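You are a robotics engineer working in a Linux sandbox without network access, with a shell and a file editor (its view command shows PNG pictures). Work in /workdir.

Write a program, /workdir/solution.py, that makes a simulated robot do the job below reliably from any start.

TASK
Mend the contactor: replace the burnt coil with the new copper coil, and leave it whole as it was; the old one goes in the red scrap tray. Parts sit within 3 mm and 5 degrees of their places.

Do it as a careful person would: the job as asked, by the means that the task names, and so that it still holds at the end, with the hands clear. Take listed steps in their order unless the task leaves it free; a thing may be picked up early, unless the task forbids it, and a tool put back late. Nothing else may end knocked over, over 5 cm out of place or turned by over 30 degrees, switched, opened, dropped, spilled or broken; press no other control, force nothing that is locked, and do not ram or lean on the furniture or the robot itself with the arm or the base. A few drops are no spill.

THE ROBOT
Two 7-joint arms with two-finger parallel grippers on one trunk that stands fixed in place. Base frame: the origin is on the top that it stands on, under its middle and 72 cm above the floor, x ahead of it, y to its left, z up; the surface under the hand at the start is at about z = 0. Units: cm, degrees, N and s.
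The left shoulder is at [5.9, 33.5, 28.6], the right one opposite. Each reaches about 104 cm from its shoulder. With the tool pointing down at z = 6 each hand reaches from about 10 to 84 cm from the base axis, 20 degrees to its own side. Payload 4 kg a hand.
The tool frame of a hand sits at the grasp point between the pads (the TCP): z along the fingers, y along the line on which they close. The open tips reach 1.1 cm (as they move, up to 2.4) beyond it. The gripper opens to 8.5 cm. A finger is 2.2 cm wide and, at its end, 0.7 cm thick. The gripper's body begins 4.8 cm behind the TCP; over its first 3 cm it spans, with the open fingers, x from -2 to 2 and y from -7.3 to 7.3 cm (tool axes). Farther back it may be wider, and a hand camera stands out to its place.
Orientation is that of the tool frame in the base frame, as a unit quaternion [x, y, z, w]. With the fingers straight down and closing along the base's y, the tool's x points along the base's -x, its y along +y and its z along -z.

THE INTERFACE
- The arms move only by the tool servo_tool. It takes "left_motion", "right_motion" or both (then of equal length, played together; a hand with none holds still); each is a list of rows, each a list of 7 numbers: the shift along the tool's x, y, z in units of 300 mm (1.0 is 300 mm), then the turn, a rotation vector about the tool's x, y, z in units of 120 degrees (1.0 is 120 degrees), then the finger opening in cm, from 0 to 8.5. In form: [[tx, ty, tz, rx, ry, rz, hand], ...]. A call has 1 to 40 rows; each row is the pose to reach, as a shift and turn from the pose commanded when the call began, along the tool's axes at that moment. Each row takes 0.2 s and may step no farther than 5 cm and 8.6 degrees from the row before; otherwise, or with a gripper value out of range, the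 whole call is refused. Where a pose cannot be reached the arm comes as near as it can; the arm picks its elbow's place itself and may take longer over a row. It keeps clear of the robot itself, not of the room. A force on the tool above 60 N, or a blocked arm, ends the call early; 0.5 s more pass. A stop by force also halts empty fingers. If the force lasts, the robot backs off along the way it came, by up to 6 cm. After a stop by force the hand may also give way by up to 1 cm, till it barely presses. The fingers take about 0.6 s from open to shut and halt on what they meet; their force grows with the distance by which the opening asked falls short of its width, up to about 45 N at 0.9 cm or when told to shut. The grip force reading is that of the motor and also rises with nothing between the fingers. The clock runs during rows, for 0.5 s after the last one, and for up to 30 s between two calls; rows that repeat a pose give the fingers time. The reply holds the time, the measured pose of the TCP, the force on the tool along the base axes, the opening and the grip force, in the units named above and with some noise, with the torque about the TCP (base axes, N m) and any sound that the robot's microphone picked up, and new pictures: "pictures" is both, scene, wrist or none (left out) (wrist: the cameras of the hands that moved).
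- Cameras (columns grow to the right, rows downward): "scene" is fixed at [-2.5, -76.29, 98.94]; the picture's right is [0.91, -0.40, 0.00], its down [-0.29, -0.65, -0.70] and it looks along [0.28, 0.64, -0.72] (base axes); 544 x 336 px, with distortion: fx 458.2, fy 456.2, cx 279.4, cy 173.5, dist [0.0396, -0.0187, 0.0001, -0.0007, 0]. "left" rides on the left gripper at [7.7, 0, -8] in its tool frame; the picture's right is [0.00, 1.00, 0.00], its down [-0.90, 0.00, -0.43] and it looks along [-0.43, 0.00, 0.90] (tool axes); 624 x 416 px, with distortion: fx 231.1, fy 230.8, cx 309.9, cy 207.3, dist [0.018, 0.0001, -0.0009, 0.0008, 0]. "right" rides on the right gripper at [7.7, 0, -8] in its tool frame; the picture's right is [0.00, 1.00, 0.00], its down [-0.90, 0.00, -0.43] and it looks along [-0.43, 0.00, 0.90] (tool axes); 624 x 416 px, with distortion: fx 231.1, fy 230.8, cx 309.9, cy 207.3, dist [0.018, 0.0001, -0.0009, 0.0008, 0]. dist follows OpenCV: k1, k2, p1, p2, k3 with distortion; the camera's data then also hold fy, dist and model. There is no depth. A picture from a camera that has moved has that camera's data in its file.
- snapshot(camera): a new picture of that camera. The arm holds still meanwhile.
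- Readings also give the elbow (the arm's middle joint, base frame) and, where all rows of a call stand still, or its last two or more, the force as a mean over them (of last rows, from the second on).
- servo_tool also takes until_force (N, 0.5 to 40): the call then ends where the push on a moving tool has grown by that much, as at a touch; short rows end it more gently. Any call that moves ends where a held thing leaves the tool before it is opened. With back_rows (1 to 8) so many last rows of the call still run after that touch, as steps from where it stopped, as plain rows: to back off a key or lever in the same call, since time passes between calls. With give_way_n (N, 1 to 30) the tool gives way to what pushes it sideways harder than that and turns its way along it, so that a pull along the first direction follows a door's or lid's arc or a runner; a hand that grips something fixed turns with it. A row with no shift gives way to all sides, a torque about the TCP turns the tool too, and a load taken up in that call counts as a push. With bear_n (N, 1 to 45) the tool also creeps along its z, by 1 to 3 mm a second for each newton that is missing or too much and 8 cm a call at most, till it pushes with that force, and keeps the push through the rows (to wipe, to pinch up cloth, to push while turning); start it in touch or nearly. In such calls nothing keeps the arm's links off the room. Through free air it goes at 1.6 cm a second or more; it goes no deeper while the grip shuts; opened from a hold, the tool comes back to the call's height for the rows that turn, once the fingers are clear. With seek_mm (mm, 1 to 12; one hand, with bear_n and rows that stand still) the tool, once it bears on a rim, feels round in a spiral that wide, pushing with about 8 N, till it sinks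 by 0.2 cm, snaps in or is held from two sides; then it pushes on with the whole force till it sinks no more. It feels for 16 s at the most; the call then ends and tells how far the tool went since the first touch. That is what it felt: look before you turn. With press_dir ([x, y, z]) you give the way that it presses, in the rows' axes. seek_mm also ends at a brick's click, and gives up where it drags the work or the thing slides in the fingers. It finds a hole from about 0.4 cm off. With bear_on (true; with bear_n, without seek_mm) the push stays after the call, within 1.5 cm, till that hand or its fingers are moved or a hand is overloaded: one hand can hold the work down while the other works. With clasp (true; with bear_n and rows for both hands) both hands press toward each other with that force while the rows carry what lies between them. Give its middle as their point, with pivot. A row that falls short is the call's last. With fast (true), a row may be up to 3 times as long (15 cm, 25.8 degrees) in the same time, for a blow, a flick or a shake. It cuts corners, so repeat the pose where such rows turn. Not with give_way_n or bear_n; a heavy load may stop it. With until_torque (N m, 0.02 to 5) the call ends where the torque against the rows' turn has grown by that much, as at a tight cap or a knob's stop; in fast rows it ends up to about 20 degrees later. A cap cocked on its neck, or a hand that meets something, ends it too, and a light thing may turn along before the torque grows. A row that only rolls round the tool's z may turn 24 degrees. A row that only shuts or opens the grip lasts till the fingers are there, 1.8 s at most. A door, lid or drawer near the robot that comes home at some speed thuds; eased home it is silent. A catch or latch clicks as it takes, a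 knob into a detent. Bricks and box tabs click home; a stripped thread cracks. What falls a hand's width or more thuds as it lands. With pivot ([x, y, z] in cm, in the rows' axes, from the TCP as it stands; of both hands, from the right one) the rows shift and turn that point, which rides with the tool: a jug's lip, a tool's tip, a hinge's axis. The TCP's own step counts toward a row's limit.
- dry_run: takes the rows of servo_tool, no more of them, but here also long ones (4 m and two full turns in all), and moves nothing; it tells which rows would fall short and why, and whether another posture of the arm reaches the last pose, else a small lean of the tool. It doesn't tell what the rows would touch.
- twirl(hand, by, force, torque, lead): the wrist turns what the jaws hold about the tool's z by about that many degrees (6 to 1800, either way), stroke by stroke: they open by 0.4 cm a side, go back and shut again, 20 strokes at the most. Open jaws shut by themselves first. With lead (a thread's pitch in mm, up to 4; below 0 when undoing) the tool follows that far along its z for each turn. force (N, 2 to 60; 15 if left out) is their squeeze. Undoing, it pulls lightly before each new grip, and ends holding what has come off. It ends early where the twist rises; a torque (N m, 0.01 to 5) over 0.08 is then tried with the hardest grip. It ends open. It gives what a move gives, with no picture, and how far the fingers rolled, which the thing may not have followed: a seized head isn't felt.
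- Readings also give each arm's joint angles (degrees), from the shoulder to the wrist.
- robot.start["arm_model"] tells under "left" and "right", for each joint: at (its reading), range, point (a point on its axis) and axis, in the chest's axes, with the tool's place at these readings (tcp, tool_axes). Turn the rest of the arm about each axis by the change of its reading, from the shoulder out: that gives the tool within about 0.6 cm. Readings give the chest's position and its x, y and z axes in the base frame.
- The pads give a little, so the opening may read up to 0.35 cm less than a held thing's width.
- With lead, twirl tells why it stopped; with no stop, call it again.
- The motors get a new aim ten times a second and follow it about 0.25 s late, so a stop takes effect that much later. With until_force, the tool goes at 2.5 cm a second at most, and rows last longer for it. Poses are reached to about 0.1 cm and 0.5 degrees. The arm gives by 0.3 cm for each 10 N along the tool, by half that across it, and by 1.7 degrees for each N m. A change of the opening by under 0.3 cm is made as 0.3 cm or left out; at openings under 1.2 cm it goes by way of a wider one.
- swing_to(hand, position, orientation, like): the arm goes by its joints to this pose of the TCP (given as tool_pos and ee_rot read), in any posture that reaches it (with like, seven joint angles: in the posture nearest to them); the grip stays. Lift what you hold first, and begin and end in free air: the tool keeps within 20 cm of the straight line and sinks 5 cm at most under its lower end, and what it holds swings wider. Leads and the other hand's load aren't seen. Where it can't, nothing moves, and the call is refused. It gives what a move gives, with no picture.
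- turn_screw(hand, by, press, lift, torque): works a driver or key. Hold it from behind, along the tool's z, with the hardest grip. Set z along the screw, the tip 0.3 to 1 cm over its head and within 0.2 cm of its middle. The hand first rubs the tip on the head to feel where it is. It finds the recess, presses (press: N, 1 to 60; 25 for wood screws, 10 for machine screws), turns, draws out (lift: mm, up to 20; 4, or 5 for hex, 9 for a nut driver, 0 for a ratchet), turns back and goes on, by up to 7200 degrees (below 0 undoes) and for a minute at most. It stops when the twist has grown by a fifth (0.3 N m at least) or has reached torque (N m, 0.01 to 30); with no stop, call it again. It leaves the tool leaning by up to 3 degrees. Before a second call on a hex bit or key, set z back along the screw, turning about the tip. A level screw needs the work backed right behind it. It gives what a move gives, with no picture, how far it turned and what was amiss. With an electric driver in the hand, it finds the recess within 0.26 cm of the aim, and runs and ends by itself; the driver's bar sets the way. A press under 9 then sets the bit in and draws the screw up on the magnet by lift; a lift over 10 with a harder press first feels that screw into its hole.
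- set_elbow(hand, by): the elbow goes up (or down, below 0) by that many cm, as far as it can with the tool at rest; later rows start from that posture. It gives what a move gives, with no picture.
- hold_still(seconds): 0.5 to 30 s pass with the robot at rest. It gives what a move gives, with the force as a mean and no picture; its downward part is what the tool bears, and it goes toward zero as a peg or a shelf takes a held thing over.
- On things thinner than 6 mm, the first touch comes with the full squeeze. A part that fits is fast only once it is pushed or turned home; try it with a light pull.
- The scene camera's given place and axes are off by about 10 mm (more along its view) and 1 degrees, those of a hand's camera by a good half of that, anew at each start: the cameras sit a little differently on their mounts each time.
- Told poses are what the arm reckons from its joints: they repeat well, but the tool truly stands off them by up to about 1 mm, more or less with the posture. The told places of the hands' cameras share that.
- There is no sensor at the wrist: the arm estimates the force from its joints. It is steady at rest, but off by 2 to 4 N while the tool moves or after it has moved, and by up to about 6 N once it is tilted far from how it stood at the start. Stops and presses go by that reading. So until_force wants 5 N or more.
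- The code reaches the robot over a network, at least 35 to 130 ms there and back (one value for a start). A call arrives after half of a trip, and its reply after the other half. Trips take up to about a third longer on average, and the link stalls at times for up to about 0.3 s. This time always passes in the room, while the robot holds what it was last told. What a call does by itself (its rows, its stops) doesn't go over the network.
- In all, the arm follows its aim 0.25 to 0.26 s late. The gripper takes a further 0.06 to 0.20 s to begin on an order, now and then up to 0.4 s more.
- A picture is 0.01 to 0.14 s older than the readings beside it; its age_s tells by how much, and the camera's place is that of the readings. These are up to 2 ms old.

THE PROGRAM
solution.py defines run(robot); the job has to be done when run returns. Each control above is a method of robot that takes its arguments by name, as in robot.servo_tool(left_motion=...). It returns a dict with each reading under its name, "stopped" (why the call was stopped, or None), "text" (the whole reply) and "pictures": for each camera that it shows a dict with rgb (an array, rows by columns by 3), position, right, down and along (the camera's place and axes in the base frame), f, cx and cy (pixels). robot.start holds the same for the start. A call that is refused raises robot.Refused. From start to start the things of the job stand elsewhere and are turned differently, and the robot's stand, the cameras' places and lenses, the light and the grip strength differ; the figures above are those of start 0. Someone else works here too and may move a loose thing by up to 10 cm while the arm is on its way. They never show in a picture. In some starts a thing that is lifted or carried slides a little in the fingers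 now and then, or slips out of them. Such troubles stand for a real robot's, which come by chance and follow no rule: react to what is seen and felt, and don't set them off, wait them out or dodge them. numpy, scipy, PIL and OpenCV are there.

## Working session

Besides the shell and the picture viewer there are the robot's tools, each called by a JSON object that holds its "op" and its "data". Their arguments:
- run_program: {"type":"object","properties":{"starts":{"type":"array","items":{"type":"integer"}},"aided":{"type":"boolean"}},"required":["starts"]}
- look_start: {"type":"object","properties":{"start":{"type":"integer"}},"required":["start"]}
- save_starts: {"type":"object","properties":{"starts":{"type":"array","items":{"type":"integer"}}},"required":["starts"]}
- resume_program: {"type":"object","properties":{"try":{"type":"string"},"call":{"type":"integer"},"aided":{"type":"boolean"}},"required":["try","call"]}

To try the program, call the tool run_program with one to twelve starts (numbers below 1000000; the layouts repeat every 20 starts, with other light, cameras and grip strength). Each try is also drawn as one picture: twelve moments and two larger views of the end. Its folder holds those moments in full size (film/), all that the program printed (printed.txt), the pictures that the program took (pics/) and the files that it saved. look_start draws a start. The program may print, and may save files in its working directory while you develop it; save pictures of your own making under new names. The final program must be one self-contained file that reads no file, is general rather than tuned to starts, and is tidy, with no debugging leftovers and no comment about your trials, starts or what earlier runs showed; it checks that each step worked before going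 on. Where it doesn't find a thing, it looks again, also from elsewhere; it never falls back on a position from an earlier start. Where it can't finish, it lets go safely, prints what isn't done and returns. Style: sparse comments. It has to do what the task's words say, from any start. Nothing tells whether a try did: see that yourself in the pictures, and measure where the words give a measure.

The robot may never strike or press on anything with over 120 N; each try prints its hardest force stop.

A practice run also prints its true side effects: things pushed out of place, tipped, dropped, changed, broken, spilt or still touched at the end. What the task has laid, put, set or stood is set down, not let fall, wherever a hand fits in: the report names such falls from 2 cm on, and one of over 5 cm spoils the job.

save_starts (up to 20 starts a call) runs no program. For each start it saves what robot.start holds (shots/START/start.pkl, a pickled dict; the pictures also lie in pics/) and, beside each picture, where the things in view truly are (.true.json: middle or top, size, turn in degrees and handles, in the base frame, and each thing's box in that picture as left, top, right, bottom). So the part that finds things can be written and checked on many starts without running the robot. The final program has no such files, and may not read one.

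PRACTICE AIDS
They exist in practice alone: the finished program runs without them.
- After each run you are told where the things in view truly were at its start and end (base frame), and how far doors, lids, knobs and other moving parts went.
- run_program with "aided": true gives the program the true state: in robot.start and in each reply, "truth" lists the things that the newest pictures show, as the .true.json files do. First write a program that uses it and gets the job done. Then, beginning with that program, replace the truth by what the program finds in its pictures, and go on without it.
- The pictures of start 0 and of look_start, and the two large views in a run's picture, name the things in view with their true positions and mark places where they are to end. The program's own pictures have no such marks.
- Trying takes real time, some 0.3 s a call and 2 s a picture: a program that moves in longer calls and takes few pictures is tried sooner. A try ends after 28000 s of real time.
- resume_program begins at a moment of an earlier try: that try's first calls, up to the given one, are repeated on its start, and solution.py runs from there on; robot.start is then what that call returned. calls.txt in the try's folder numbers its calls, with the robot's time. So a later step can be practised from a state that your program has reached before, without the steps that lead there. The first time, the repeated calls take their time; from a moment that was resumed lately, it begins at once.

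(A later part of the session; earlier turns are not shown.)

```bash
cd /workdir && ls && wc -l src/*.py && cat src/00_head.py src/10_shapes.py src/20_view.py
```

```text
dev
pics
runs
shots
solution.py
src
src_bak1
start0
v
   77 src/00_head.py
  180 src/10_shapes.py
  140 src/20_view.py
  111 src/25_find.py
  121 src/30_kin.py
  129 src/40_arm.py
   86 src/50_things.py
  292 src/60_bench.py
   99 src/65_plan.py
  217 src/70_job.py
 1452 total
"""Replace a contactor's burnt coil. Lengths in cm, angles in degrees, forces in N."""
import collections
import contextlib
import functools
import itertools

import cv2
import numpy as np
from scipy.optimize import least_squares
from scipy.spatial.transform import Rotation

UP = np.array([0.0, 0.0, 1.0])
DOWN = np.diag([-1.0, 1.0, -1.0])


class Setback(Exception):
    """A step that went wrong and may be tried again after a new look."""


class Defeat(Exception):
    """The job cannot be finished."""


def turn(axis, degrees):
    return Rotation.from_euler(axis, degrees, degrees=True).as_matrix()


def from_vector(radians):
    return Rotation.from_rotvec(radians).as_matrix()


def to_vector(matrix):
    return Rotation.from_matrix(matrix).as_rotvec()


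def angle_of(matrix):
    return np.degrees(np.linalg.norm(to_vector(matrix)))


def lean_of(axis):
    """The angle between a unit vector and the vertical."""
    return np.degrees(np.arccos(np.clip(axis[..., 2], -1, 1)))


def unit(v):
    return v / np.maximum(np.linalg.norm(v, axis=-1, keepdims=True), 1e-9)


class Pose:
    def __init__(self, p=(0, 0, 0), R=None):
        self.p = np.array(p, float)
        self.R = np.eye(3) if R is None else np.array(R, float)

    def __matmul__(self, other):
        return Pose(self.p + self.R @ other.p, self.R @ other.R)

    def __add__(self, shift):
        return Pose(self.p + shift, self.R)

    def __call__(self, points):
        return np.asarray(points) @ self.R.T + self.p

    def inverse(self):
        return Pose(-self.R.T @ self.p, self.R.T)

    def at_height(self, z):
        return Pose([self.p[0], self.p[1], z], self.R)

    def backed(self, distance):
        return self + -distance * self.R[:, 2]

    def near(self, other, distance, degrees):
        return np.linalg.norm(self.p - other.p) < distance and angle_of(self.R @ other.R.T) < degrees


def pointing_down(p, yaw=0.0, pitch=0.0):
    return Pose(p, turn('z', yaw) @ DOWN @ turn('y', pitch))


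# ---------------------------------------------------------------- shapes of the things

# Mean and spread of log(red/green), log(green/blue) and log(green), relative to the board's wood.
COLOURS = {
    'wood': ([0.0, 0.0, -0.1], [0.05, 0.08, 0.45]),
    'green': ([-0.31, -0.28, -0.45], [0.04, 0.05, 0.35]),
    'dark': ([-0.21, -0.37, -1.4], [0.05, 0.06, 0.55]),
    'pale': ([-0.18, -0.29, 0.1], [0.06, 0.08, 0.35]),
    'copper': ([0.4, 0.45, -0.9], [0.17, 0.3, 0.5]),
    'burnt': ([-0.06, -0.26, -1.4], [0.06, 0.06, 0.55]),
    'red': ([1.0, -0.22, -1.0], [0.3, 0.1, 0.5]),
    'blue': ([-0.62, -0.9, -0.4], [0.15, 0.15, 0.4]),
}
WOOD = np.array([0.26, 0.41, 4.87])
BOARD_TOP = 0.9
PLATE_TOP = 1.64


def rectangle(x, y):
    return np.array([[x, y], [-x, y], [-x, -y], [x, -y]]) / 2


def circle(diameter, corners=28):
    angles = np.arange(corners) * 2 * np.pi / corners
    return diameter / 2 * np.column_stack([np.cos(angles), np.sin(angles)])


def rounded(x, y, radius):
    arc = radius * np.array([[1, 0], [0.87, 0.5], [0.5, 0.87], [0, 1]])
    return np.vstack([corner + arc @ turn('z', 90 * k)[:2, :2].T
                      for k, corner in enumerate(rectangle(x - 2 * radius, y - 2 * radius))])


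def lattice(*ticks):
    return np.array(list(itertools.product(*ticks)), float)


class Shape:
    """Boxes that block sight and fingers, with samples of the edges and of the coloured skin."""

    def __init__(self, spacing=0.3, opaque=True):
        self.spacing, self.opaque = spacing, opaque
        self.boxes = np.zeros((0, 2, 3))
        self.edges = np.zeros((0, 4, 3))
        self.creases = np.zeros(0, bool)
        self.skin = np.zeros((0, 2, 3))
        self.colours = np.zeros(0, int)

    @property
    def size(self):
        return np.ptp(self.boxes, axis=(0, 1))

    def paint(self, points, normal, colour):
        self.skin = np.concatenate([self.skin, [[point, normal] for point in points]])
        self.colours = np.r_[self.colours, [list(COLOURS).index(colour)] * len(points)]
        return self

    def box(self, x, y, low, high, colour=None, at=(0, 0)):
        corners = np.array([[-x / 2, -y / 2, low], [x / 2, y / 2, high]]) + [*at, 0]
        self.boxes = np.concatenate([self.boxes, [corners]])
        counts = np.round((corners[1] - corners[0]) / (2.5 * self.spacing)).astype(int)
        for axis, end in itertools.product(range(3), (0, 1)) if colour else ():
            ticks = [a + (b - a) * (np.arange(n) + 0.5) / max(n, 1) for a, b, n in zip(*corners, counts)]
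            ticks[axis] = [corners[end, axis]]
            if all(len(row) for row in ticks):
                self.paint(lattice(*ticks), (2 * end - 1) * np.eye(3)[axis], colour)
        return self

    def edge(self, a, b, face, other, crease):
        count = max(1, round(np.linalg.norm(b - a) / self.spacing))
        rows = [[a + (b - a) * (k + 0.5) / count, (b - a) / count, face, other] for k in range(count)]
        self.edges = np.concatenate([self.edges, rows])
        self.creases = np.r_[self.creases, [crease] * count]

    def prism(self, outline, low, high, parts='low high sides', crease=False, axes=np.eye(3)):
        """Edges of an outline swept along z; without crease they count only on the silhouette."""
        points = np.column_stack([outline, np.zeros(len(outline))]) @ axes.T
        up = axes[:, 2]
        faces = unit(np.cross(np.roll(points, -1, axis=0) - points, up))
        for k, (a, b) in enumerate(zip(points, np.roll(points, -1, axis=0))):
            if 'low' in parts:
                self.edge(a + low * up, b + low * up, faces[k], -up, crease)
            if 'high' in parts:
                self.edge(a + high * up, b + high * up, faces[k], up, crease)
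            if 'sides' in parts:
                self.edge(a + low * up, a + high * up, faces[k], faces[k - 1], crease)
        return self


def base_shape():
    shape = Shape(0.4).box(12.4, 15.0, 0, PLATE_TOP, 'green').prism(rectangle(12.42, 15.02), 0, PLATE_TOP)
    shape.box(9.2, 5.55, PLATE_TOP, 2.8, 'dark').prism(rectangle(9.22, 5.56), PLATE_TOP, 2.8)
    shape.box(7.6, 5.6, 2.8, 3.65, 'dark').prism(rectangle(7.6, 5.63), 2.8, 3.65, 'high sides')
    for x, width in ((-2.54, 0.73), (0, 1.39), (2.54, 0.73)):
        shape.box(width, 1.5, 3.65, 4.62, at=(x, 0))
        shape.prism(rectangle(width, 1.5) + [x, 0], 0, 4.62, 'high', crease=True)
    return shape.box(0.2, 4.9, 3.65, 4.7, at=(-3.3, 0)).box(0.2, 4.9, 3.65, 4.7, at=(3.3, 0))


def head_shape(shape, z=0.0):
    half = np.array([[3.81, -3.4], [3.81, 1.6], [2.09, 1.6], [2.09, 3.2]])
    profile = np.vstack([half, half[::-1] * [-1, 1]]) + [0, z]
    shape.box(7.6, 5.6, z - 3.4, z + 1.6, 'pale').box(4.18, 5.6, z + 1.6, z + 3.2, 'pale')
    shape.prism(profile, -2.8, 2.8, crease=True, axes=turn('x', 90))
    shape.box(0.94, 1.77, z + 3.2, z + 3.38, 'blue')
    return shape.prism(rectangle(0.94, 1.77), z + 3.2, z + 3.38, 'low high')


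def coil_shape(flange, winding):
    shape = Shape(0.25)
    for low in (-1.6, 1.02):
        shape.box(3.8, 4.4, low, low + 0.16, flange).prism(rectangle(3.81, 4.41), low, low + 0.16, 'low high')
    shape.box(3.55, 3.0, -1.44, 1.02, winding).box(2.4, 4.2, -1.44, 1.02, winding)
    shape.prism(rounded(3.55, 4.2, 0.78), -1.44, 1.02, 'low sides')
    shape.prism(rectangle(1.5, 1.7)[::-1], -1.6, 1.18, 'low high', crease=True)
    shape.prism(circle(3.37), 0, 1.6, 'high', crease=True)
    return shape.prism(circle(2.93)[::-1], 0, 1.6, 'high', crease=True)


def spring_shape():
    shape = Shape(0.25, opaque=False).box(2.7, 2.7, -1, 1)
    shape.prism(circle(2.67), -0.92, 0.92).prism(circle(2.46)[::-1], -0.89, 0.89, 'low high')
    return shape.paint([[*point, z] for point in circle(2.56, 12) for z in (-0.7, 0, 0.7)], [0, 0, 0], 'pale')


def tray_shape():
    shape = Shape(0.5).box(9.4, 12.4, 0, 0.4, 'red')
    for side in (-1, 1):
        shape.box(0.5, 12.0, 0, 2.0, 'red', at=(4.65 * side, 0)).box(9.0, 0.5, 0, 2.0, 'red', at=(0, 6.15 * side))
    return shape.prism(rounded(10.07, 13.1, 0.85), 0, 1.97, 'high').prism(rounded(9.85, 12.85, 0.6), 0, 2, 'low')


def clearance(shape, pose, other, place):
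    """The distance between the boxes of two things, at least; below 0 where they overlap."""
    crossed = np.cross(pose.R.T[:, None], place.R.T).reshape(9, 3)
    axes = unit(np.vstack([pose.R.T, place.R.T, crossed[np.linalg.norm(crossed, axis=1) > 0.05]])).T
    (middles, halves), (others, widths) = (
        (at(boxes.mean(axis=1)) @ axes, np.ptp(boxes, axis=1) @ np.abs(at.R.T @ axes) / 2)
        for boxes, at in ((shape.boxes, pose), (other.boxes, place)))
    return (np.abs(middles[:, None] - others) - halves[:, None] - widths).max(axis=2).min()


def underside(shape, pose):
    """The height of a thing's lowest corner."""
    return pose.p[2] + (shape.boxes * pose.R[2]).min(axis=1).sum(axis=1).min()


def fingertip(gap):
    """How far the fingers reach beyond the TCP."""
    return np.sqrt(5.715 ** 2 - (gap / 2 - 0.49) ** 2) - 3.2


@functools.lru_cache
def gripper(gap, whole=False):
    tip, shape = fingertip(gap), Shape()
    for side in (-1, 1):
        shape.box(2.2, 0.7, tip - 3.8, tip, at=(0, side * (gap / 2 + 0.35)))
        shape.box(1.6, 0.6, tip - 4.0, tip - 1.6, at=(0, side * (gap / 2 + 1.0)))
        shape.box(1.6, 1.3, tip - 5.5, tip - 2.7, at=(0, side * (gap / 2 + 1.35)))
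        shape.box(3.9, 3.4, tip - 7.5, tip - 4.0, at=(0, side * (gap / 2 + 1.6)))
    shape.box(4.0, 13.0, -10.0, -5.5)
    if whole:
        shape.box(2.8, 1.4, -5.5, -3.2, at=(0, 4.6)).box(2.8, 1.4, -5.5, -3.2, at=(0, -4.6))
        shape.box(8.0, 8.0, -16, -7.5).box(10.0, 10.0, -36, -16).box(3.0, 5.0, -12.4, -7.3, at=(-4.4, 0))
        shape.box(6.4, 3.8, -12.6, -7.6, at=(7.2, 0)).box(6.0, 9.4, -20, -12.9, at=(6.1, 0))
    return shape


BASE, HEAD = base_shape(), head_shape(Shape(0.35))
CONTACTOR = head_shape(base_shape(), 7.05)
NEW_COIL, BURNT_COIL = coil_shape('pale', 'copper'), coil_shape('burnt', 'burnt')
SPRING, TRAY = spring_shape(), tray_shape()
BOARD = Shape(1.5).box(26.0, 74.0, -BOARD_TOP, 0, 'wood').prism(rectangle(26.0, 74.0), -BOARD_TOP, 0, 'low high')
DESK = Shape().box(300, 300, -5, 0)
TRUNK = Shape().box(22, 26, 0, 45)
LEAFLET = Shape().box(10, 120, -5, 29, at=(5, 0))
LEAFLET_PLACE = Pose([14, 0, 0], turn('y', 19))
LABEL = Shape().box(2.2, 12.0, -0.1, 0.1, at=(-12, 0))


# ---------------------------------------------------------------- pictures

DIRECTIONS = 8


def blocked(points, eye, shape, pose):
    """Which of the points a thing hides from the eye."""
    back = pose.inverse()
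    start = back(points)[:, None]
    ray = back(eye) - start
    ray[np.abs(ray) < 1e-9] = 1e-9
    a, b = (shape.boxes[:, 0] + 0.025 - start) / ray, (shape.boxes[:, 1] - 0.025 - start) / ray
    enter, leave = np.minimum(a, b).max(axis=2), np.maximum(a, b).min(axis=2)
    return ((enter < leave) & (leave > 0) & (enter < 1)).any(axis=1)


def sample(image, pixels):
    grid = pixels.astype(np.float32).reshape(len(pixels), -1, 2)
    return cv2.remap(image, grid, None, cv2.INTER_LINEAR, borderMode=cv2.BORDER_REPLICATE)


def edge_strength(slope, brightness):
    return np.clip((slope / np.sqrt(np.maximum(brightness, 0) + 4) - 0.16) / 0.7, 0, 1)


class Mount:
    """How a camera truly sits, as a shift and a turn from its told place."""

    def __init__(self):
        self.error = np.zeros(6)
        self.pose = Pose()

    def correct(self, step):
        self.error = self.error + step
        self.pose = Pose(self.error[:3], from_vector(self.error[3:]))


class View:
    """An undistorted picture from a hand's camera."""

    def __init__(self, picture, mount, tool, gap):
        self.mount, self.fingers = mount, (gripper(gap), tool)
        axes = np.column_stack([picture[name] for name in ('right', 'down', 'along')])
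        self.told = Pose(picture['position'], Rotation.from_matrix(axes).as_matrix())
        self.focal = np.array([picture['f'], picture.get('fy', picture['f'])])
        self.centre = np.array([picture['cx'], picture['cy']])
        self.size = np.array(picture['rgb'].shape[1::-1])
        lens = np.vstack([np.column_stack([np.diag(self.focal), self.centre]), [0, 0, 1]])
        warp = cv2.initUndistortRectifyMap(lens, np.array(picture.get('dist', [0.0] * 5), float), None, lens,
                                           tuple(map(int, self.size)), cv2.CV_32FC1)
        rgb = cv2.remap(picture['rgb'].astype(np.float32), *warp, cv2.INTER_CUBIC, borderMode=cv2.BORDER_REPLICATE)
        self.rgb = np.maximum(cv2.GaussianBlur(rgb, (0, 0), 0.6), 0)
        self.tones = self.rgb @ np.array([[1 / 3, 1.5, 0], [1 / 3, -1.5, 1.2], [1 / 3, 0, -1.2]], np.float32)

    @property
    def camera(self):
        return self.told @ self.mount.pose

    def maps(self):
        """Per pixel: how well it fits each colour, and how near an edge of each direction runs."""
        logs = np.log(cv2.GaussianBlur(self.rgb, (0, 0), 0.8) + 6)
        tint = logs @ np.array([[1, 0, 0], [-1, 1, 1], [0, -1, 0]], np.float32)
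        wooden = (np.abs(tint - WOOD) < [0.12, 0.16, 0.8]).all(axis=2)
        tint -= np.median(tint[wooden], axis=0) if wooden.sum() > 2000 else WOOD
        odds = np.dstack([(1 + (((tint - mean) / spread) ** 2).sum(axis=2) / 8) ** -5.5
                          for mean, spread in np.array(list(COLOURS.values()), np.float32)])
        colours = odds / (odds.sum(axis=2, keepdims=True) + 1e-4)
        dx, dy = (cv2.Sobel(self.tones, -1, *order, scale=1 / 8) for order in ((1, 0), (0, 1)))
        xx, xy, yy = (dx * dx).sum(axis=2), (dx * dy).sum(axis=2), (dy * dy).sum(axis=2)
        strength = edge_strength(np.sqrt(xx + yy), self.tones[..., 0])
        angle = np.arctan2(2 * xy, xx - yy) / 2
        edges = np.dstack([strength * np.cos(angle - k * np.pi / DIRECTIONS) ** 8 for k in range(DIRECTIONS)])
        edges = cv2.GaussianBlur(cv2.dilate(edges, np.ones((3, 3))), (0, 0), 1.5)
        return np.dstack([colours, edges]).astype(np.float16)

    def project(self, points):
        camera = self.camera
        local = (points - camera.p) @ camera.R
        return local[..., :2] / np.maximum(local[..., 2:], 0.1) * self.focal + self.centre

    def read(self, points, layers):
        """The maps' values at the points; nan outside the picture."""
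        pixels = np.rint(self.project(points)).astype(int)
        inside = np.clip(pixels, 0, self.size - 1)
        values = self.maps[inside[..., 1], inside[..., 0], layers].astype(np.float32)
        return np.where((pixels == inside).all(axis=-1), values, np.nan)

    def shows(self, points, things):
        pixels = self.project(points)
        seen = ((pixels > 4) & (pixels < self.size - 5)).all(axis=-1)
        for shape, pose in [*things, self.fingers]:
            seen[seen] = ~blocked(points[seen], self.camera.p, shape, pose)
        return seen

    def outline(self, shape, pose, others):
        """The visible edge samples: their numbers, their normals in the picture and their lengths."""
        points = pose(shape.edges[:, 0])
        facing = np.einsum('nfk,nk->nf', shape.edges[:, 2:] @ pose.R.T, self.camera.p - points) > 0
        index = np.flatnonzero(facing.any(axis=1) & (shape.creases | ~facing.all(axis=1)))
        index = index[self.shows(points[index], [(shape, pose)] * shape.opaque + list(others))]
        along = self.project(points[index] + shape.edges[index, 1] @ pose.R.T) - self.project(points[index])
        return index, unit(along)[:, ::-1] * [1, -1], np.linalg.norm(along, axis=1)

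    def skin(self, shape, pose, others):
        """The visible skin samples: their places, their colours and how squarely they are seen."""
        points, normals = pose(shape.skin[:, 0]), shape.skin[:, 1] @ pose.R.T
        facing = np.where(normals.any(axis=1), (normals * unit(self.camera.p - points)).sum(axis=1), 1)
        seen = facing > 0.1
        seen[seen] = self.shows(points[seen], [(shape, pose)] * shape.opaque + list(others))
        return points[seen], shape.colours[seen], facing[seen]

    def match(self, shape, pose, others, reach):
        """For the visible edge samples, the likeliest edges of the picture within reach pixels."""
        index, normals, lengths = self.outline(shape, pose, others)
        pixels = self.project(pose(shape.edges[index, 0]))
        if not len(index):
            return index, normals, pixels, lengths, lengths
        steps = np.arange(-reach - 1, reach + 1.01, 0.5)
        lines = pixels[:, None] + steps[:, None] * normals[:, None]
        along = (normals[:, ::-1] * [1, -1])[:, None]
        profile = sum(sample(self.tones, lines + side * along) for side in (-1, 0, 1)) / 3
        slope = np.linalg.norm(profile[:, 2:] - profile[:, :-2], axis=2)
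        before, peak, after = slope[:, :-2], slope[:, 1:-1], slope[:, 2:]
        merit = np.sqrt(peak) * ((peak >= before) & (peak > after)) / (1 + 2 * (steps[2:-2] / reach) ** 2)
        best = np.arange(len(index)), merit.argmax(axis=1)
        bend = np.minimum(before[best] + after[best] - 2 * peak[best], -1e-6)
        offset = steps[2:-2][best[1]] + np.clip(0.25 * (before[best] - after[best]) / bend, -0.25, 0.25)
        strength = edge_strength(peak[best], profile[:, 2:-2, 0][best]) * (merit[best] > 0)
        return index, normals, pixels + offset[:, None] * normals, strength, lengths

    def misses(self, points, normals, targets):
        """Distances of the points from their edges in pixels, and how a shift changes them."""
        camera = self.camera
        local = (points - camera.p) @ camera.R
        scaled = normals * self.focal / local[:, 2:]
        slopes = np.column_stack([scaled, -(scaled * local[:, :2]).sum(axis=1) / local[:, 2]])
        return ((self.project(points) - targets) * normals).sum(axis=1), slopes @ camera.R.T
```

```bash
cd /workdir && cat src/25_find.py src/30_kin.py
```

```text
# ---------------------------------------------------------------- finding things in pictures

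# How far a fit may stray from its first guess: shifts in cm, turns in radians.
RESTING = np.array([10, 10, 0.003, 1e-4, 1e-4, 1])
UPRIGHT = np.array([10, 10, 10, 0.01, 0.01, 1])
FREE = np.array([10, 10, 10, 1, 1, 1])
MOUNT_SPREAD = np.array([0.5, 0.5, 0.9, 0.012, 0.012, 0.012])


def fit(shape, pose, views, others=(), spread=RESTING, reaches=(7, 5, 3, 2, 1.5), axes=np.eye(3), mount=None):
    """Moves a shape, and if given the camera's mount, till its edges lie on those in the pictures."""
    count = 12 if mount else 6
    stiffness = np.r_[spread, MOUNT_SPREAD][:count] ** -2.0
    damping = np.tile([1, 1, 1, 4, 4, 4], 2)[:count] * (0.5 if mount else 10)
    moved = np.zeros(6)
    for reach in reaches:
        matches = [view.match(shape, pose, others, reach) for view in views]
        for _ in range(3):
            curvature = np.diag(stiffness + damping)
            pull = stiffness * np.r_[moved, mount.error if mount else []]
            for view, (index, normals, targets, strength, lengths) in zip(views, matches):
                points, camera = pose(shape.edges[index, 0]), view.camera
                miss, slope = view.misses(points, normals, targets)
                rows = np.hstack([slope @ axes, np.cross(points - pose.p, slope) @ axes, -slope @ camera.R,
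                                  -np.cross(points - camera.p, slope) @ camera.R])[:, :count]
                weights = strength * np.minimum(lengths / 3, 1) / (1 + (miss / (0.3 * reach)) ** 2)
                curvature += (rows.T * weights) @ rows
                pull += rows.T @ (weights * miss)
            step = -np.linalg.solve(curvature, pull)
            moved += step[:6]
            pose = Pose(pose.p + axes @ step[:3], from_vector(axes @ step[3:6]) @ pose.R)
            if mount:
                mount.correct(step[6:])
    return pose


class Sighting:
    """A pose, with how far the edges and colours in the pictures bear it out."""

    def __init__(self, shape, pose, views, others=()):
        self.pose, self.length = pose, 1e-6
        hits, area, coloured = 0.0, 1e-6, 0.0
        for view in views:
            index, normals, targets, strength, lengths = view.match(shape, pose, others, 3)
            miss = view.misses(pose(shape.edges[index, 0]), normals, targets)[0]
            hits += lengths @ (strength * np.exp(-miss ** 2))
            self.length += lengths.sum()
            points, colours, facing = view.skin(shape, pose, others)
            coloured += facing @ view.read(points, colours)
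            area += facing.sum()
        self.edges, self.colour = hits / self.length, coloured / area
        self.merit = self.length * (self.edges + 0.5 * self.colour - 0.7)
        self.sure = bool(self.edges > 0.42 and self.colour > (0.45 if shape.opaque else 0.12) and self.length > 50)


def seeds(shape, places, views, clutter, count):
    """The places, off all clutter, round which the pictures show the shape's colours and crossing edges."""
    cloud = lattice(*[(-1, 0, 1)] * 3) * 0.3 * shape.size.clip(max=12)
    points = (places[:, None] + cloud).reshape(-1, 3)
    layers = np.r_[len(COLOURS) + np.arange(DIRECTIONS), np.unique(shape.colours)]
    total, weight = np.zeros((2, len(places)))
    for view in views:
        seen = view.shows(points, ())
        seen[seen] = view.shows(4 * points[seen] - 3 * view.camera.p, clutter)
        values = np.zeros((len(points), len(layers)), np.float32)
        values[seen] = view.read(points[seen, None], layers)
        seen = seen.reshape(len(places), -1).sum(axis=1)
        edges, colours = np.hsplit(values.reshape(len(places), len(cloud), -1).sum(axis=1), [DIRECTIONS])
        crossing = np.minimum(*np.hsplit(edges, 2)).mean(axis=1) / (seen + 1e-6)
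        total += colours.sum(axis=1) * np.minimum(crossing / (0.06 if shape.opaque else 0.2), 1)
        weight += seen
    score, found = total / (weight + 0.5 * len(cloud)), []
    while len(found) < count and score.max() > 0.05:
        found.append(places[score.argmax()])
        score[np.linalg.norm(places - found[-1], axis=1) < 0.3 * shape.size.max() + 1.5] = 0
    return found


def sweep(shape, pose, shifts, views, others):
    """The best of the shifted poses by the pictures' coarse maps, with its score."""
    score = np.zeros(len(shifts))
    for view in views:
        index, normals, lengths = view.outline(shape, pose, others)
        index, normals, lengths = index[::2], normals[::2], 2 * lengths[::2]
        turns = np.rint(np.arctan2(normals[:, 1], normals[:, 0]) / np.pi * DIRECTIONS).astype(int)
        points, colours, facing = view.skin(shape, pose, others)
        values = view.read(np.vstack([pose(shape.edges[index, 0]), points]) + shifts[:, None],
                           np.r_[len(COLOURS) + turns % DIRECTIONS, colours])
        score += np.nan_to_num(values - 0.4) @ np.r_[lengths, facing * lengths.sum() / (facing.sum() + 1e-6)]
    return score.max(), pose + shifts[score.argmax()]


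def refine(shape, pose, views, others=(), spread=RESTING, **options):
    return Sighting(shape, fit(shape, pose, views, others, spread, **options), views, others)


def best_of(*sightings):
    return max(sightings, key=lambda sighting: sighting.merit)


def search(shape, guesses, shifts, views, others=(), spread=RESTING, tries=6, **options):
    """The best sighting that the guessed poses lead to."""
    ranked = sorted((sweep(shape, guess, shifts, views, others) for guess in guesses), key=lambda item: -item[0])
    return best_of(*(refine(shape, pose, views, others, spread, **options) for _, pose in ranked[:tries]))


def shifts_within(across, step=0.4, up=0.0):
    ticks, heights = (step * np.arange(-round(span / step), round(span / step) + 1) for span in (across, up))
    return lattice(ticks, ticks, heights)


# ---------------------------------------------------------------- arm postures

ELBOW_HEIGHT = 50.0
SHELF_UNDERSIDE = 67.5
USUAL_POSTURE = np.array([-10.0, 55.0, -80.0, 110.0, 55.0, 75.0, 60.0])


class Kinematics:
    """The joint model of one arm, used to keep its elbow out and below the wall shelf."""

    def __init__(self, start, side):
        model = start['arm_model'][side]
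        chest = Pose(start['chest position'], np.array(start['chest axes']).T)
        self.outward = 1 if side == 'left' else -1
        self.at = np.array(model['at'])
        self.points = chest(model['point'])
        self.axes = unit(np.array(model['axis']) @ chest.R.T)
        self.tool = chest @ Pose(model['tcp'], np.array(model['tool_axes']).T)
        self.limits = np.array(model['range']).T + [[3], [-3]]
        self.shoulder = self.points[1]
        self.upper, self.fore, self.hand = np.linalg.norm(
            np.diff([*self.points[1::2], self.tool.p], axis=0), axis=1)

    def forward(self, joints):
        """Tool positions, tool axes, elbows and wrists for rows of joint angles."""
        turns = np.radians(np.atleast_2d(joints) - self.at)
        R, t, places = np.tile(np.eye(3), (len(turns), 1, 1)), np.zeros((len(turns), 3)), []
        for point, axis, angle in zip(self.points, self.axes, turns.T):
            places.append(R @ point + t)
            R = R @ from_vector(angle[:, None] * axis)
            t = places[-1] - R @ point
        return R @ self.tool.p + t, R @ self.tool.R, places[3], places[5]

    def pose(self, joints):
        p, R, _, _ = self.forward(joints)
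        return Pose(p[0], R[0])

    def elbow_for(self, pose, swivel=None):
        reach = pose.p - self.hand * pose.R[:, 2] - self.shoulder
        length = min(np.linalg.norm(reach), self.upper + self.fore - 0.1)
        along = unit(reach)
        run = (self.upper ** 2 - self.fore ** 2 + length ** 2) / (2 * length)
        centre, radius = self.shoulder + run * along, np.sqrt(max(self.upper ** 2 - run ** 2, 1))
        up = unit(UP - along[2] * along)
        if swivel is None:
            swivel = np.arccos(np.clip((ELBOW_HEIGHT - centre[2]) / (radius * up[2]), -0.3, 0.9))
        side = self.outward * np.cross(up, along)
        return centre + radius * (np.cos(swivel) * up + np.sin(swivel) * side)

    def solve(self, pose, seed=USUAL_POSTURE, swivel=None):
        """Joint angles for a tool pose, or None where it is out of reach."""
        elbow = self.elbow_for(pose, swivel)

        def errors(joints):
            p, R, elbows, _ = self.forward(joints)
            return np.hstack([p - pose.p, 30 * to_vector(R @ pose.R.T), 0.05 * (elbows - elbow)])

        def slopes(joints):
            rows = errors(joints + np.vstack([np.zeros(7), 1e-3 * np.eye(7)]))
            return (rows[1:] - rows[0]).T / 1e-3

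        low, high = self.limits.copy()
        low[6], high[6] = -540, 540
        joints = least_squares(lambda q: errors(q)[0], np.clip(seed, low + 1, high - 1), slopes,
                               bounds=(low, high), max_nfev=40, ftol=1e-4).x
        joints[6] = (joints[6] + 180) % 360 - 180
        left = errors(joints)[0]
        if np.linalg.norm(left[:6]) > 0.15 or abs(joints[6]) > self.limits[1, 6]:
            return None
        return joints

    def angles(self, pose):
        """Yaw, pitch and roll from pointing down; the yaw runs round the side on which the wrist has room."""
        yaw, pitch, roll = Rotation.from_matrix(pose.R @ DOWN).as_euler('ZYX', degrees=True)
        return np.array([self.outward * ((self.outward * yaw + 110) % 360 - 110), pitch, roll])

    def posture(self, pose):
        """Joint angles with the elbow out and the wrist neither straight nor wound round, or None."""
        joints = self.solve(pose)
        if joints is None or joints[5] < 12 or abs(joints[6] + self.outward * self.angles(pose)[0] - 80) > 150:
            return None
        return joints if 38 < self.forward(joints)[2][0, 2] < ELBOW_HEIGHT + 5 else None

    def way_out(self, joints, goal):
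        """Postures that lead from any posture to the usual one at goal, never nearer to the shelf."""
        edges = np.arange(25.0, 45.0, 2.5)[:, None]

        def room(places):
            return np.hypot(np.maximum(edges - places[:, 0], 0),
                            np.maximum(SHELF_UNDERSIDE - places[:, 2], 0))

        (tcp0,), (R0,), elbow0, wrist0 = self.forward(joints)

        def cost(a, b):
            share = np.linspace(0, 1, 25)[:, None]
            tcp, R, elbow, wrist = self.forward(a + share * (b - a))
            stray = np.linalg.norm(tcp - tcp[0] - share * (tcp[-1] - tcp[0]), axis=1)
            faults = [3 * (np.minimum(room(elbow0), 10) - room(elbow)),
                      3 * (np.minimum(room(wrist0), 9) - room(wrist)),
                      min(tcp[0, 2], tcp[-1, 2]) - 3 - tcp[:, 2],
                      tcp[:, 0] - max(tcp0[0], 36) - 0.5,
                      min(self.outward * tcp0[1], 20) - self.outward * tcp[:, 1],
                      min(self.outward * elbow0[0, 1], 10) - self.outward * elbow[:, 1],
                      18 - np.linalg.norm((tcp - self.shoulder)[:, :2], axis=1),
                      45 - elbow[:, 2], stray - 12, 20 * (R[:, 2, 2] + 0.85)]
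            return sum(np.maximum(f, 0).max() ** 2 for f in faults) + 0.003 * np.abs(b - a).max()

        def stations(share):
            pose = Pose(tcp0 + share * (goal.p - tcp0), R0)
            found = [self.solve(pose, seed, swivel) for swivel in np.radians(np.arange(-75, 76, 15))
                     for seed in ([joints, USUAL_POSTURE] if swivel > 0 else [joints])]
            return [q for q in found if q is not None]

        best = [(0.0, [np.array(joints)])]
        for layer in (stations(0), stations(0.2), stations(0.5), stations(1), [self.posture(goal)]):
            longer = [min(((total + cost(way[-1], q) + 0.05, way + [q]) for total, way in best),
                          key=lambda item: item[0]) for q in layer]
            best += longer
        return best[-1][1][1:]
```

```bash
cd /workdir && cat src/40_arm.py src/50_things.py
```

```text
# ---------------------------------------------------------------- moving an arm

APPROACH = 6.5


class Arm:
    def __init__(self, robot, side):
        self.robot, self.side = robot, side
        self.model, self.mount = Kinematics(robot.start, side), Mount()
        self.outward = self.model.outward
        self.doorstep = pointing_down([28, 38 * self.outward, 22])
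        self.reply = robot.start
        self.aim = self.pose
        self.opening = 8.5
        self.parked = False
        self.hold = self.load = self.in_hand = self.gripped = None

    def reading(self, name):
        return self.reply[f'{self.side}_{name}']

    @property
    def pose(self):
        return Pose(self.reading('tool_pos'), Rotation.from_quat(self.reading('ee_rot')).as_matrix())

    @property
    def gap(self):
        return self.reading('finger_gap')

    def heard(self, sound):
        return any(line.startswith('heard') and sound in line for line in self.reply['text'].splitlines())

    def call(self, control, goal=None, **arguments):
        """Runs a control, keeps track of the load, and tells why it was stopped, if it was."""
        try:
            self.reply = getattr(self.robot, control)(**arguments)
        except self.robot.Refused as refusal:
            raise Setback(f'a move was refused: {refusal}') from refusal
        stopped = self.reply['stopped']
        if goal:
            self.aim, self.parked = self.pose if stopped else goal, False
        if self.load:
            part = self.load
            part.pose = self.pose @ self.in_hand
            if 'left the tool' in (stopped or '') or self.gap < self.gripped - 0.3:
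                self.load = None
                part.lose()
                raise Setback(f'the {part.name} slipped out of the fingers')
        return stopped

    def look(self):
        picture = self.robot.snapshot(camera=self.side)['pictures'][self.side]
        return View(picture, self.mount, self.pose, self.gap)

    def move(self, goal=None, opening=None, step=2.0, hold=1, **options):
        goal = goal or self.aim
        if opening is not None:
            self.opening = min(opening, 8.5)
        way = self.aim.inverse() @ goal
        spin = np.degrees(to_vector(way.R))
        count = int(np.clip(np.ceil(max(np.linalg.norm(way.p) / step, np.linalg.norm(spin) / 6)), 1, 40 - hold))
        rows = [[*map(float, np.r_[way.p / 30, spin / 120] * min(k + 1, count) / count), float(self.opening)]
                for k in range(count + hold)]
        return self.call('servo_tool', goal, **{f'{self.side}_motion': rows}, **options)

    def glide(self, goal, **options):
        """A straight move that should meet nothing."""
        if not self.aim.near(goal, 0.01, 0.1) and (self.move(goal, **options) or not self.pose.near(goal, 0.7, 3)):
            raise Setback(f'the {self.side} hand did not get to where it was sent')

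    def feel(self, goal, force, step):
        """A straight move that gives up at a touch; tells whether it got there."""
        stopped = self.move(goal, step=step, until_force=force)
        return not stopped and self.pose.near(goal, 0.25, 3)

    def press(self, force, **options):
        """Bears straight down from where the tool is."""
        self.move(hold=6, bear_n=force, press_dir=(-UP @ self.aim.R).tolist(), **options)
        self.aim = self.pose

    def let_go(self):
        self.load = None
        self.move(opening=self.hold.opening, hold=2)
        self.move(self.aim.backed(APPROACH), until_force=15)
        self.hold = None

    def swing(self, goal, posture):
        try:
            stopped = self.call('swing_to', goal, hand=self.side, position=goal.p.tolist(), like=posture.tolist(),
                                orientation=Rotation.from_matrix(goal.R).as_quat().tolist())
        except Setback as setback:
            if not isinstance(setback.__cause__, self.robot.Refused):
                raise
            stopped = self.move(goal)
        if stopped:
            raise Setback(f'the {self.side} arm was stopped on its way')

    def between(self, start, goal):
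        """Poses along the straight way."""
        a, b = self.model.angles(start), self.model.angles(goal)
        count = 2 + int(np.linalg.norm(goal.p - start.p) / 2.5 + np.abs(b - a).max() / 20)
        return [Pose(start.p + share * (goal.p - start.p),
                     Rotation.from_euler('ZYX', a + share * (b - a), degrees=True).as_matrix() @ DOWN)
                for share in np.linspace(0, 1, count)]

    def straight(self, a, b):
        share = np.linspace(0, 1, 9)[:, None]
        tcp, R, elbow, _ = self.model.forward(a + share * (b - a))
        stray = tcp - tcp[0] - share * (tcp[-1] - tcp[0])
        lean = R[:, :, 2] - unit(R[0, :, 2] + share * (R[-1, :, 2] - R[0, :, 2]))
        return (np.abs(stray).max() < 1.0 and stray[:, 2].min() > -0.4 and np.abs(lean).max() < 0.08
                and np.abs(b - a).max() < 120 and elbow[:, 2].max() < max(elbow[0, 2], ELBOW_HEIGHT + 5) + 0.5)

    def travel(self, goal):
        """Goes along the straight way in swings, which keep the arm in its usual posture."""
        stops = [(pose, self.model.posture(pose)) for pose in self.between(self.aim, goal)]
        if stops[-1][1] is None:
            raise Setback(f'the {self.side} hand cannot reach {goal.p.round(1)}')
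        stops = [stop for stop in stops if stop[1] is not None]
        while stops:
            now = np.array(self.reading('joint angles'))
            k = max(i for i, (_, posture) in enumerate(stops) if i == 0 or self.straight(now, posture))
            self.swing(*stops[k])
            stops = stops[k + 1:]

    def unfold(self):
        for posture in self.model.way_out(np.array(self.reading('joint angles')), self.doorstep):
            self.swing(self.model.pose(posture), posture)


# ---------------------------------------------------------------- the things of the job

def yawed(ups, step, span=360):
    """Orientations that turn each of a thing's directions upward, at every yaw."""
    tips = [from_vector(unit(np.cross(up, UP) + [1e-6, 0, 0]) * np.radians(lean_of(up))) for up in unit(np.array(ups))]
    return [turn('z', yaw) @ tip for tip in tips for yaw in range(0, span, step)]


class Thing:
    """Something that stands flat; its pose is that of the middle of its foot."""

    def __init__(self, name, shape):
        self.name, self.shape, self.solid = name, shape, shape
        self.pose = self.last_seen = None
        self.rests = yawed([UP], 10, 180)
        self.half = np.zeros(3)

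    def lose(self):
        self.pose, self.last_seen = None, self.pose or self.last_seen

    def height(self, R):
        return np.abs(R[2]) @ self.half


Grip = collections.namedtuple('Grip', 'tool width cost square')


class Part(Thing):
    """A part of the contactor; its pose is that of its middle."""

    def __init__(self, name, shape, size, seat, lead, depth):
        super().__init__(name, shape)
        self.half, self.seat, self.lead = np.array(size) / 2, Pose(seat * UP), lead
        self.solid = Shape().box(*size[:2], -self.half[2], self.half[2])
        self.round = size[0] == size[1]
        if self.round:
            self.twins = [turn('z', yaw) @ turn('x', flip) for yaw in range(0, 360, 30) for flip in (0, 180)]
            self.rests = [np.eye(3)] + yawed([[1, 0, 0]], 15, 180)
            self.leans = yawed([turn('y', tilt)[2] for tilt in (15, 30, 45, 60, 75)], 20)
        else:
            self.twins = [np.eye(3), turn('z', 180)]
            self.rests = yawed([UP, -UP], 15, 180) + yawed([[1, 0, 0], [0, 1, 0]], 15)
            heights = np.linspace(-0.98, 0.98, 45)
            self.leans = yawed([turn('z', 68.75 * k % 180) @ [np.sqrt(1 - z * z), 0, z]
                                for k, z in enumerate(heights)], 20)
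        self.grips = list(self.ways_to_grip(depth))
        self.stances = [R @ twin for R in self.rests for twin in self.twins]

    def tipped(self, R):
        lean = lean_of(R[:, 2])
        return min(lean, 180 - lean) if self.round else lean

    def ways_to_grip(self, depth):
        """Square grips come along the part's axis, as seating needs; the others are for righting it."""
        for yaw, pitch in itertools.product(range(0, 360, 30 if self.round else 90), range(0, 360, 15)):
            R, width = pointing_down([0, 0, 0], yaw, pitch).R, 2 * self.half[int(yaw % 180 == 0)]
            holds = [(deep, aside, cost + 12 * abs(aside) + 10 * (width > 7), False)
                     for deep, cost in ((0.7, 12), (0.2, 18), (-0.5, 45)) for aside in (0, -0.5, 0.5)]
            if pitch % 180 == 0 if self.round else pitch == yaw % 180 == 0:
                holds.append((depth, 0, 0, True))
            for deep, aside, cost, square in holds:
                yield Grip(Pose(R @ [aside, 0, deep - fingertip(width)], R), width, cost, square)

    def twin_near(self, pose, R):
        """The same placing of the part, with its axes as near as may be to the given ones."""
        if self.round:
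            axis = pose.R[:, 2] * np.sign(pose.R[:, 2] @ R[:, 2] + 1e-9)
            return Pose(pose.p, Rotation.align_vectors([axis], [R[:, 2]])[0].as_matrix() @ R)
        return Pose(pose.p, max((pose.R @ twin for twin in self.twins), key=lambda each: np.trace(each @ R.T)))

    def tidy(self, pose):
        """For a round part: axes with z upward and y level."""
        if not self.round:
            return pose
        axis = pose.R[:, 2] * np.sign(pose.R[2, 2] + 1e-9)
        yaw = np.degrees(np.arctan2(axis[1], axis[0])) if lean_of(axis) > 5 else 0
        return self.twin_near(pose, turn('z', yaw) @ turn('y', lean_of(axis)))


def lettering(pose, view):
    """The pattern of the print on the head's top."""
    face = lattice(np.linspace(-1.9, 1.9, 29), np.linspace(-2.6, 2.6, 39), [3.2])
    grey = np.log(sample(view.tones, view.project(pose(face)))[:, 0, 0] + 6).reshape(29, 39)
    return unit((cv2.GaussianBlur(grey, (0, 0), 0.8) - cv2.GaussianBlur(grey, (0, 0), 3)).ravel())
```

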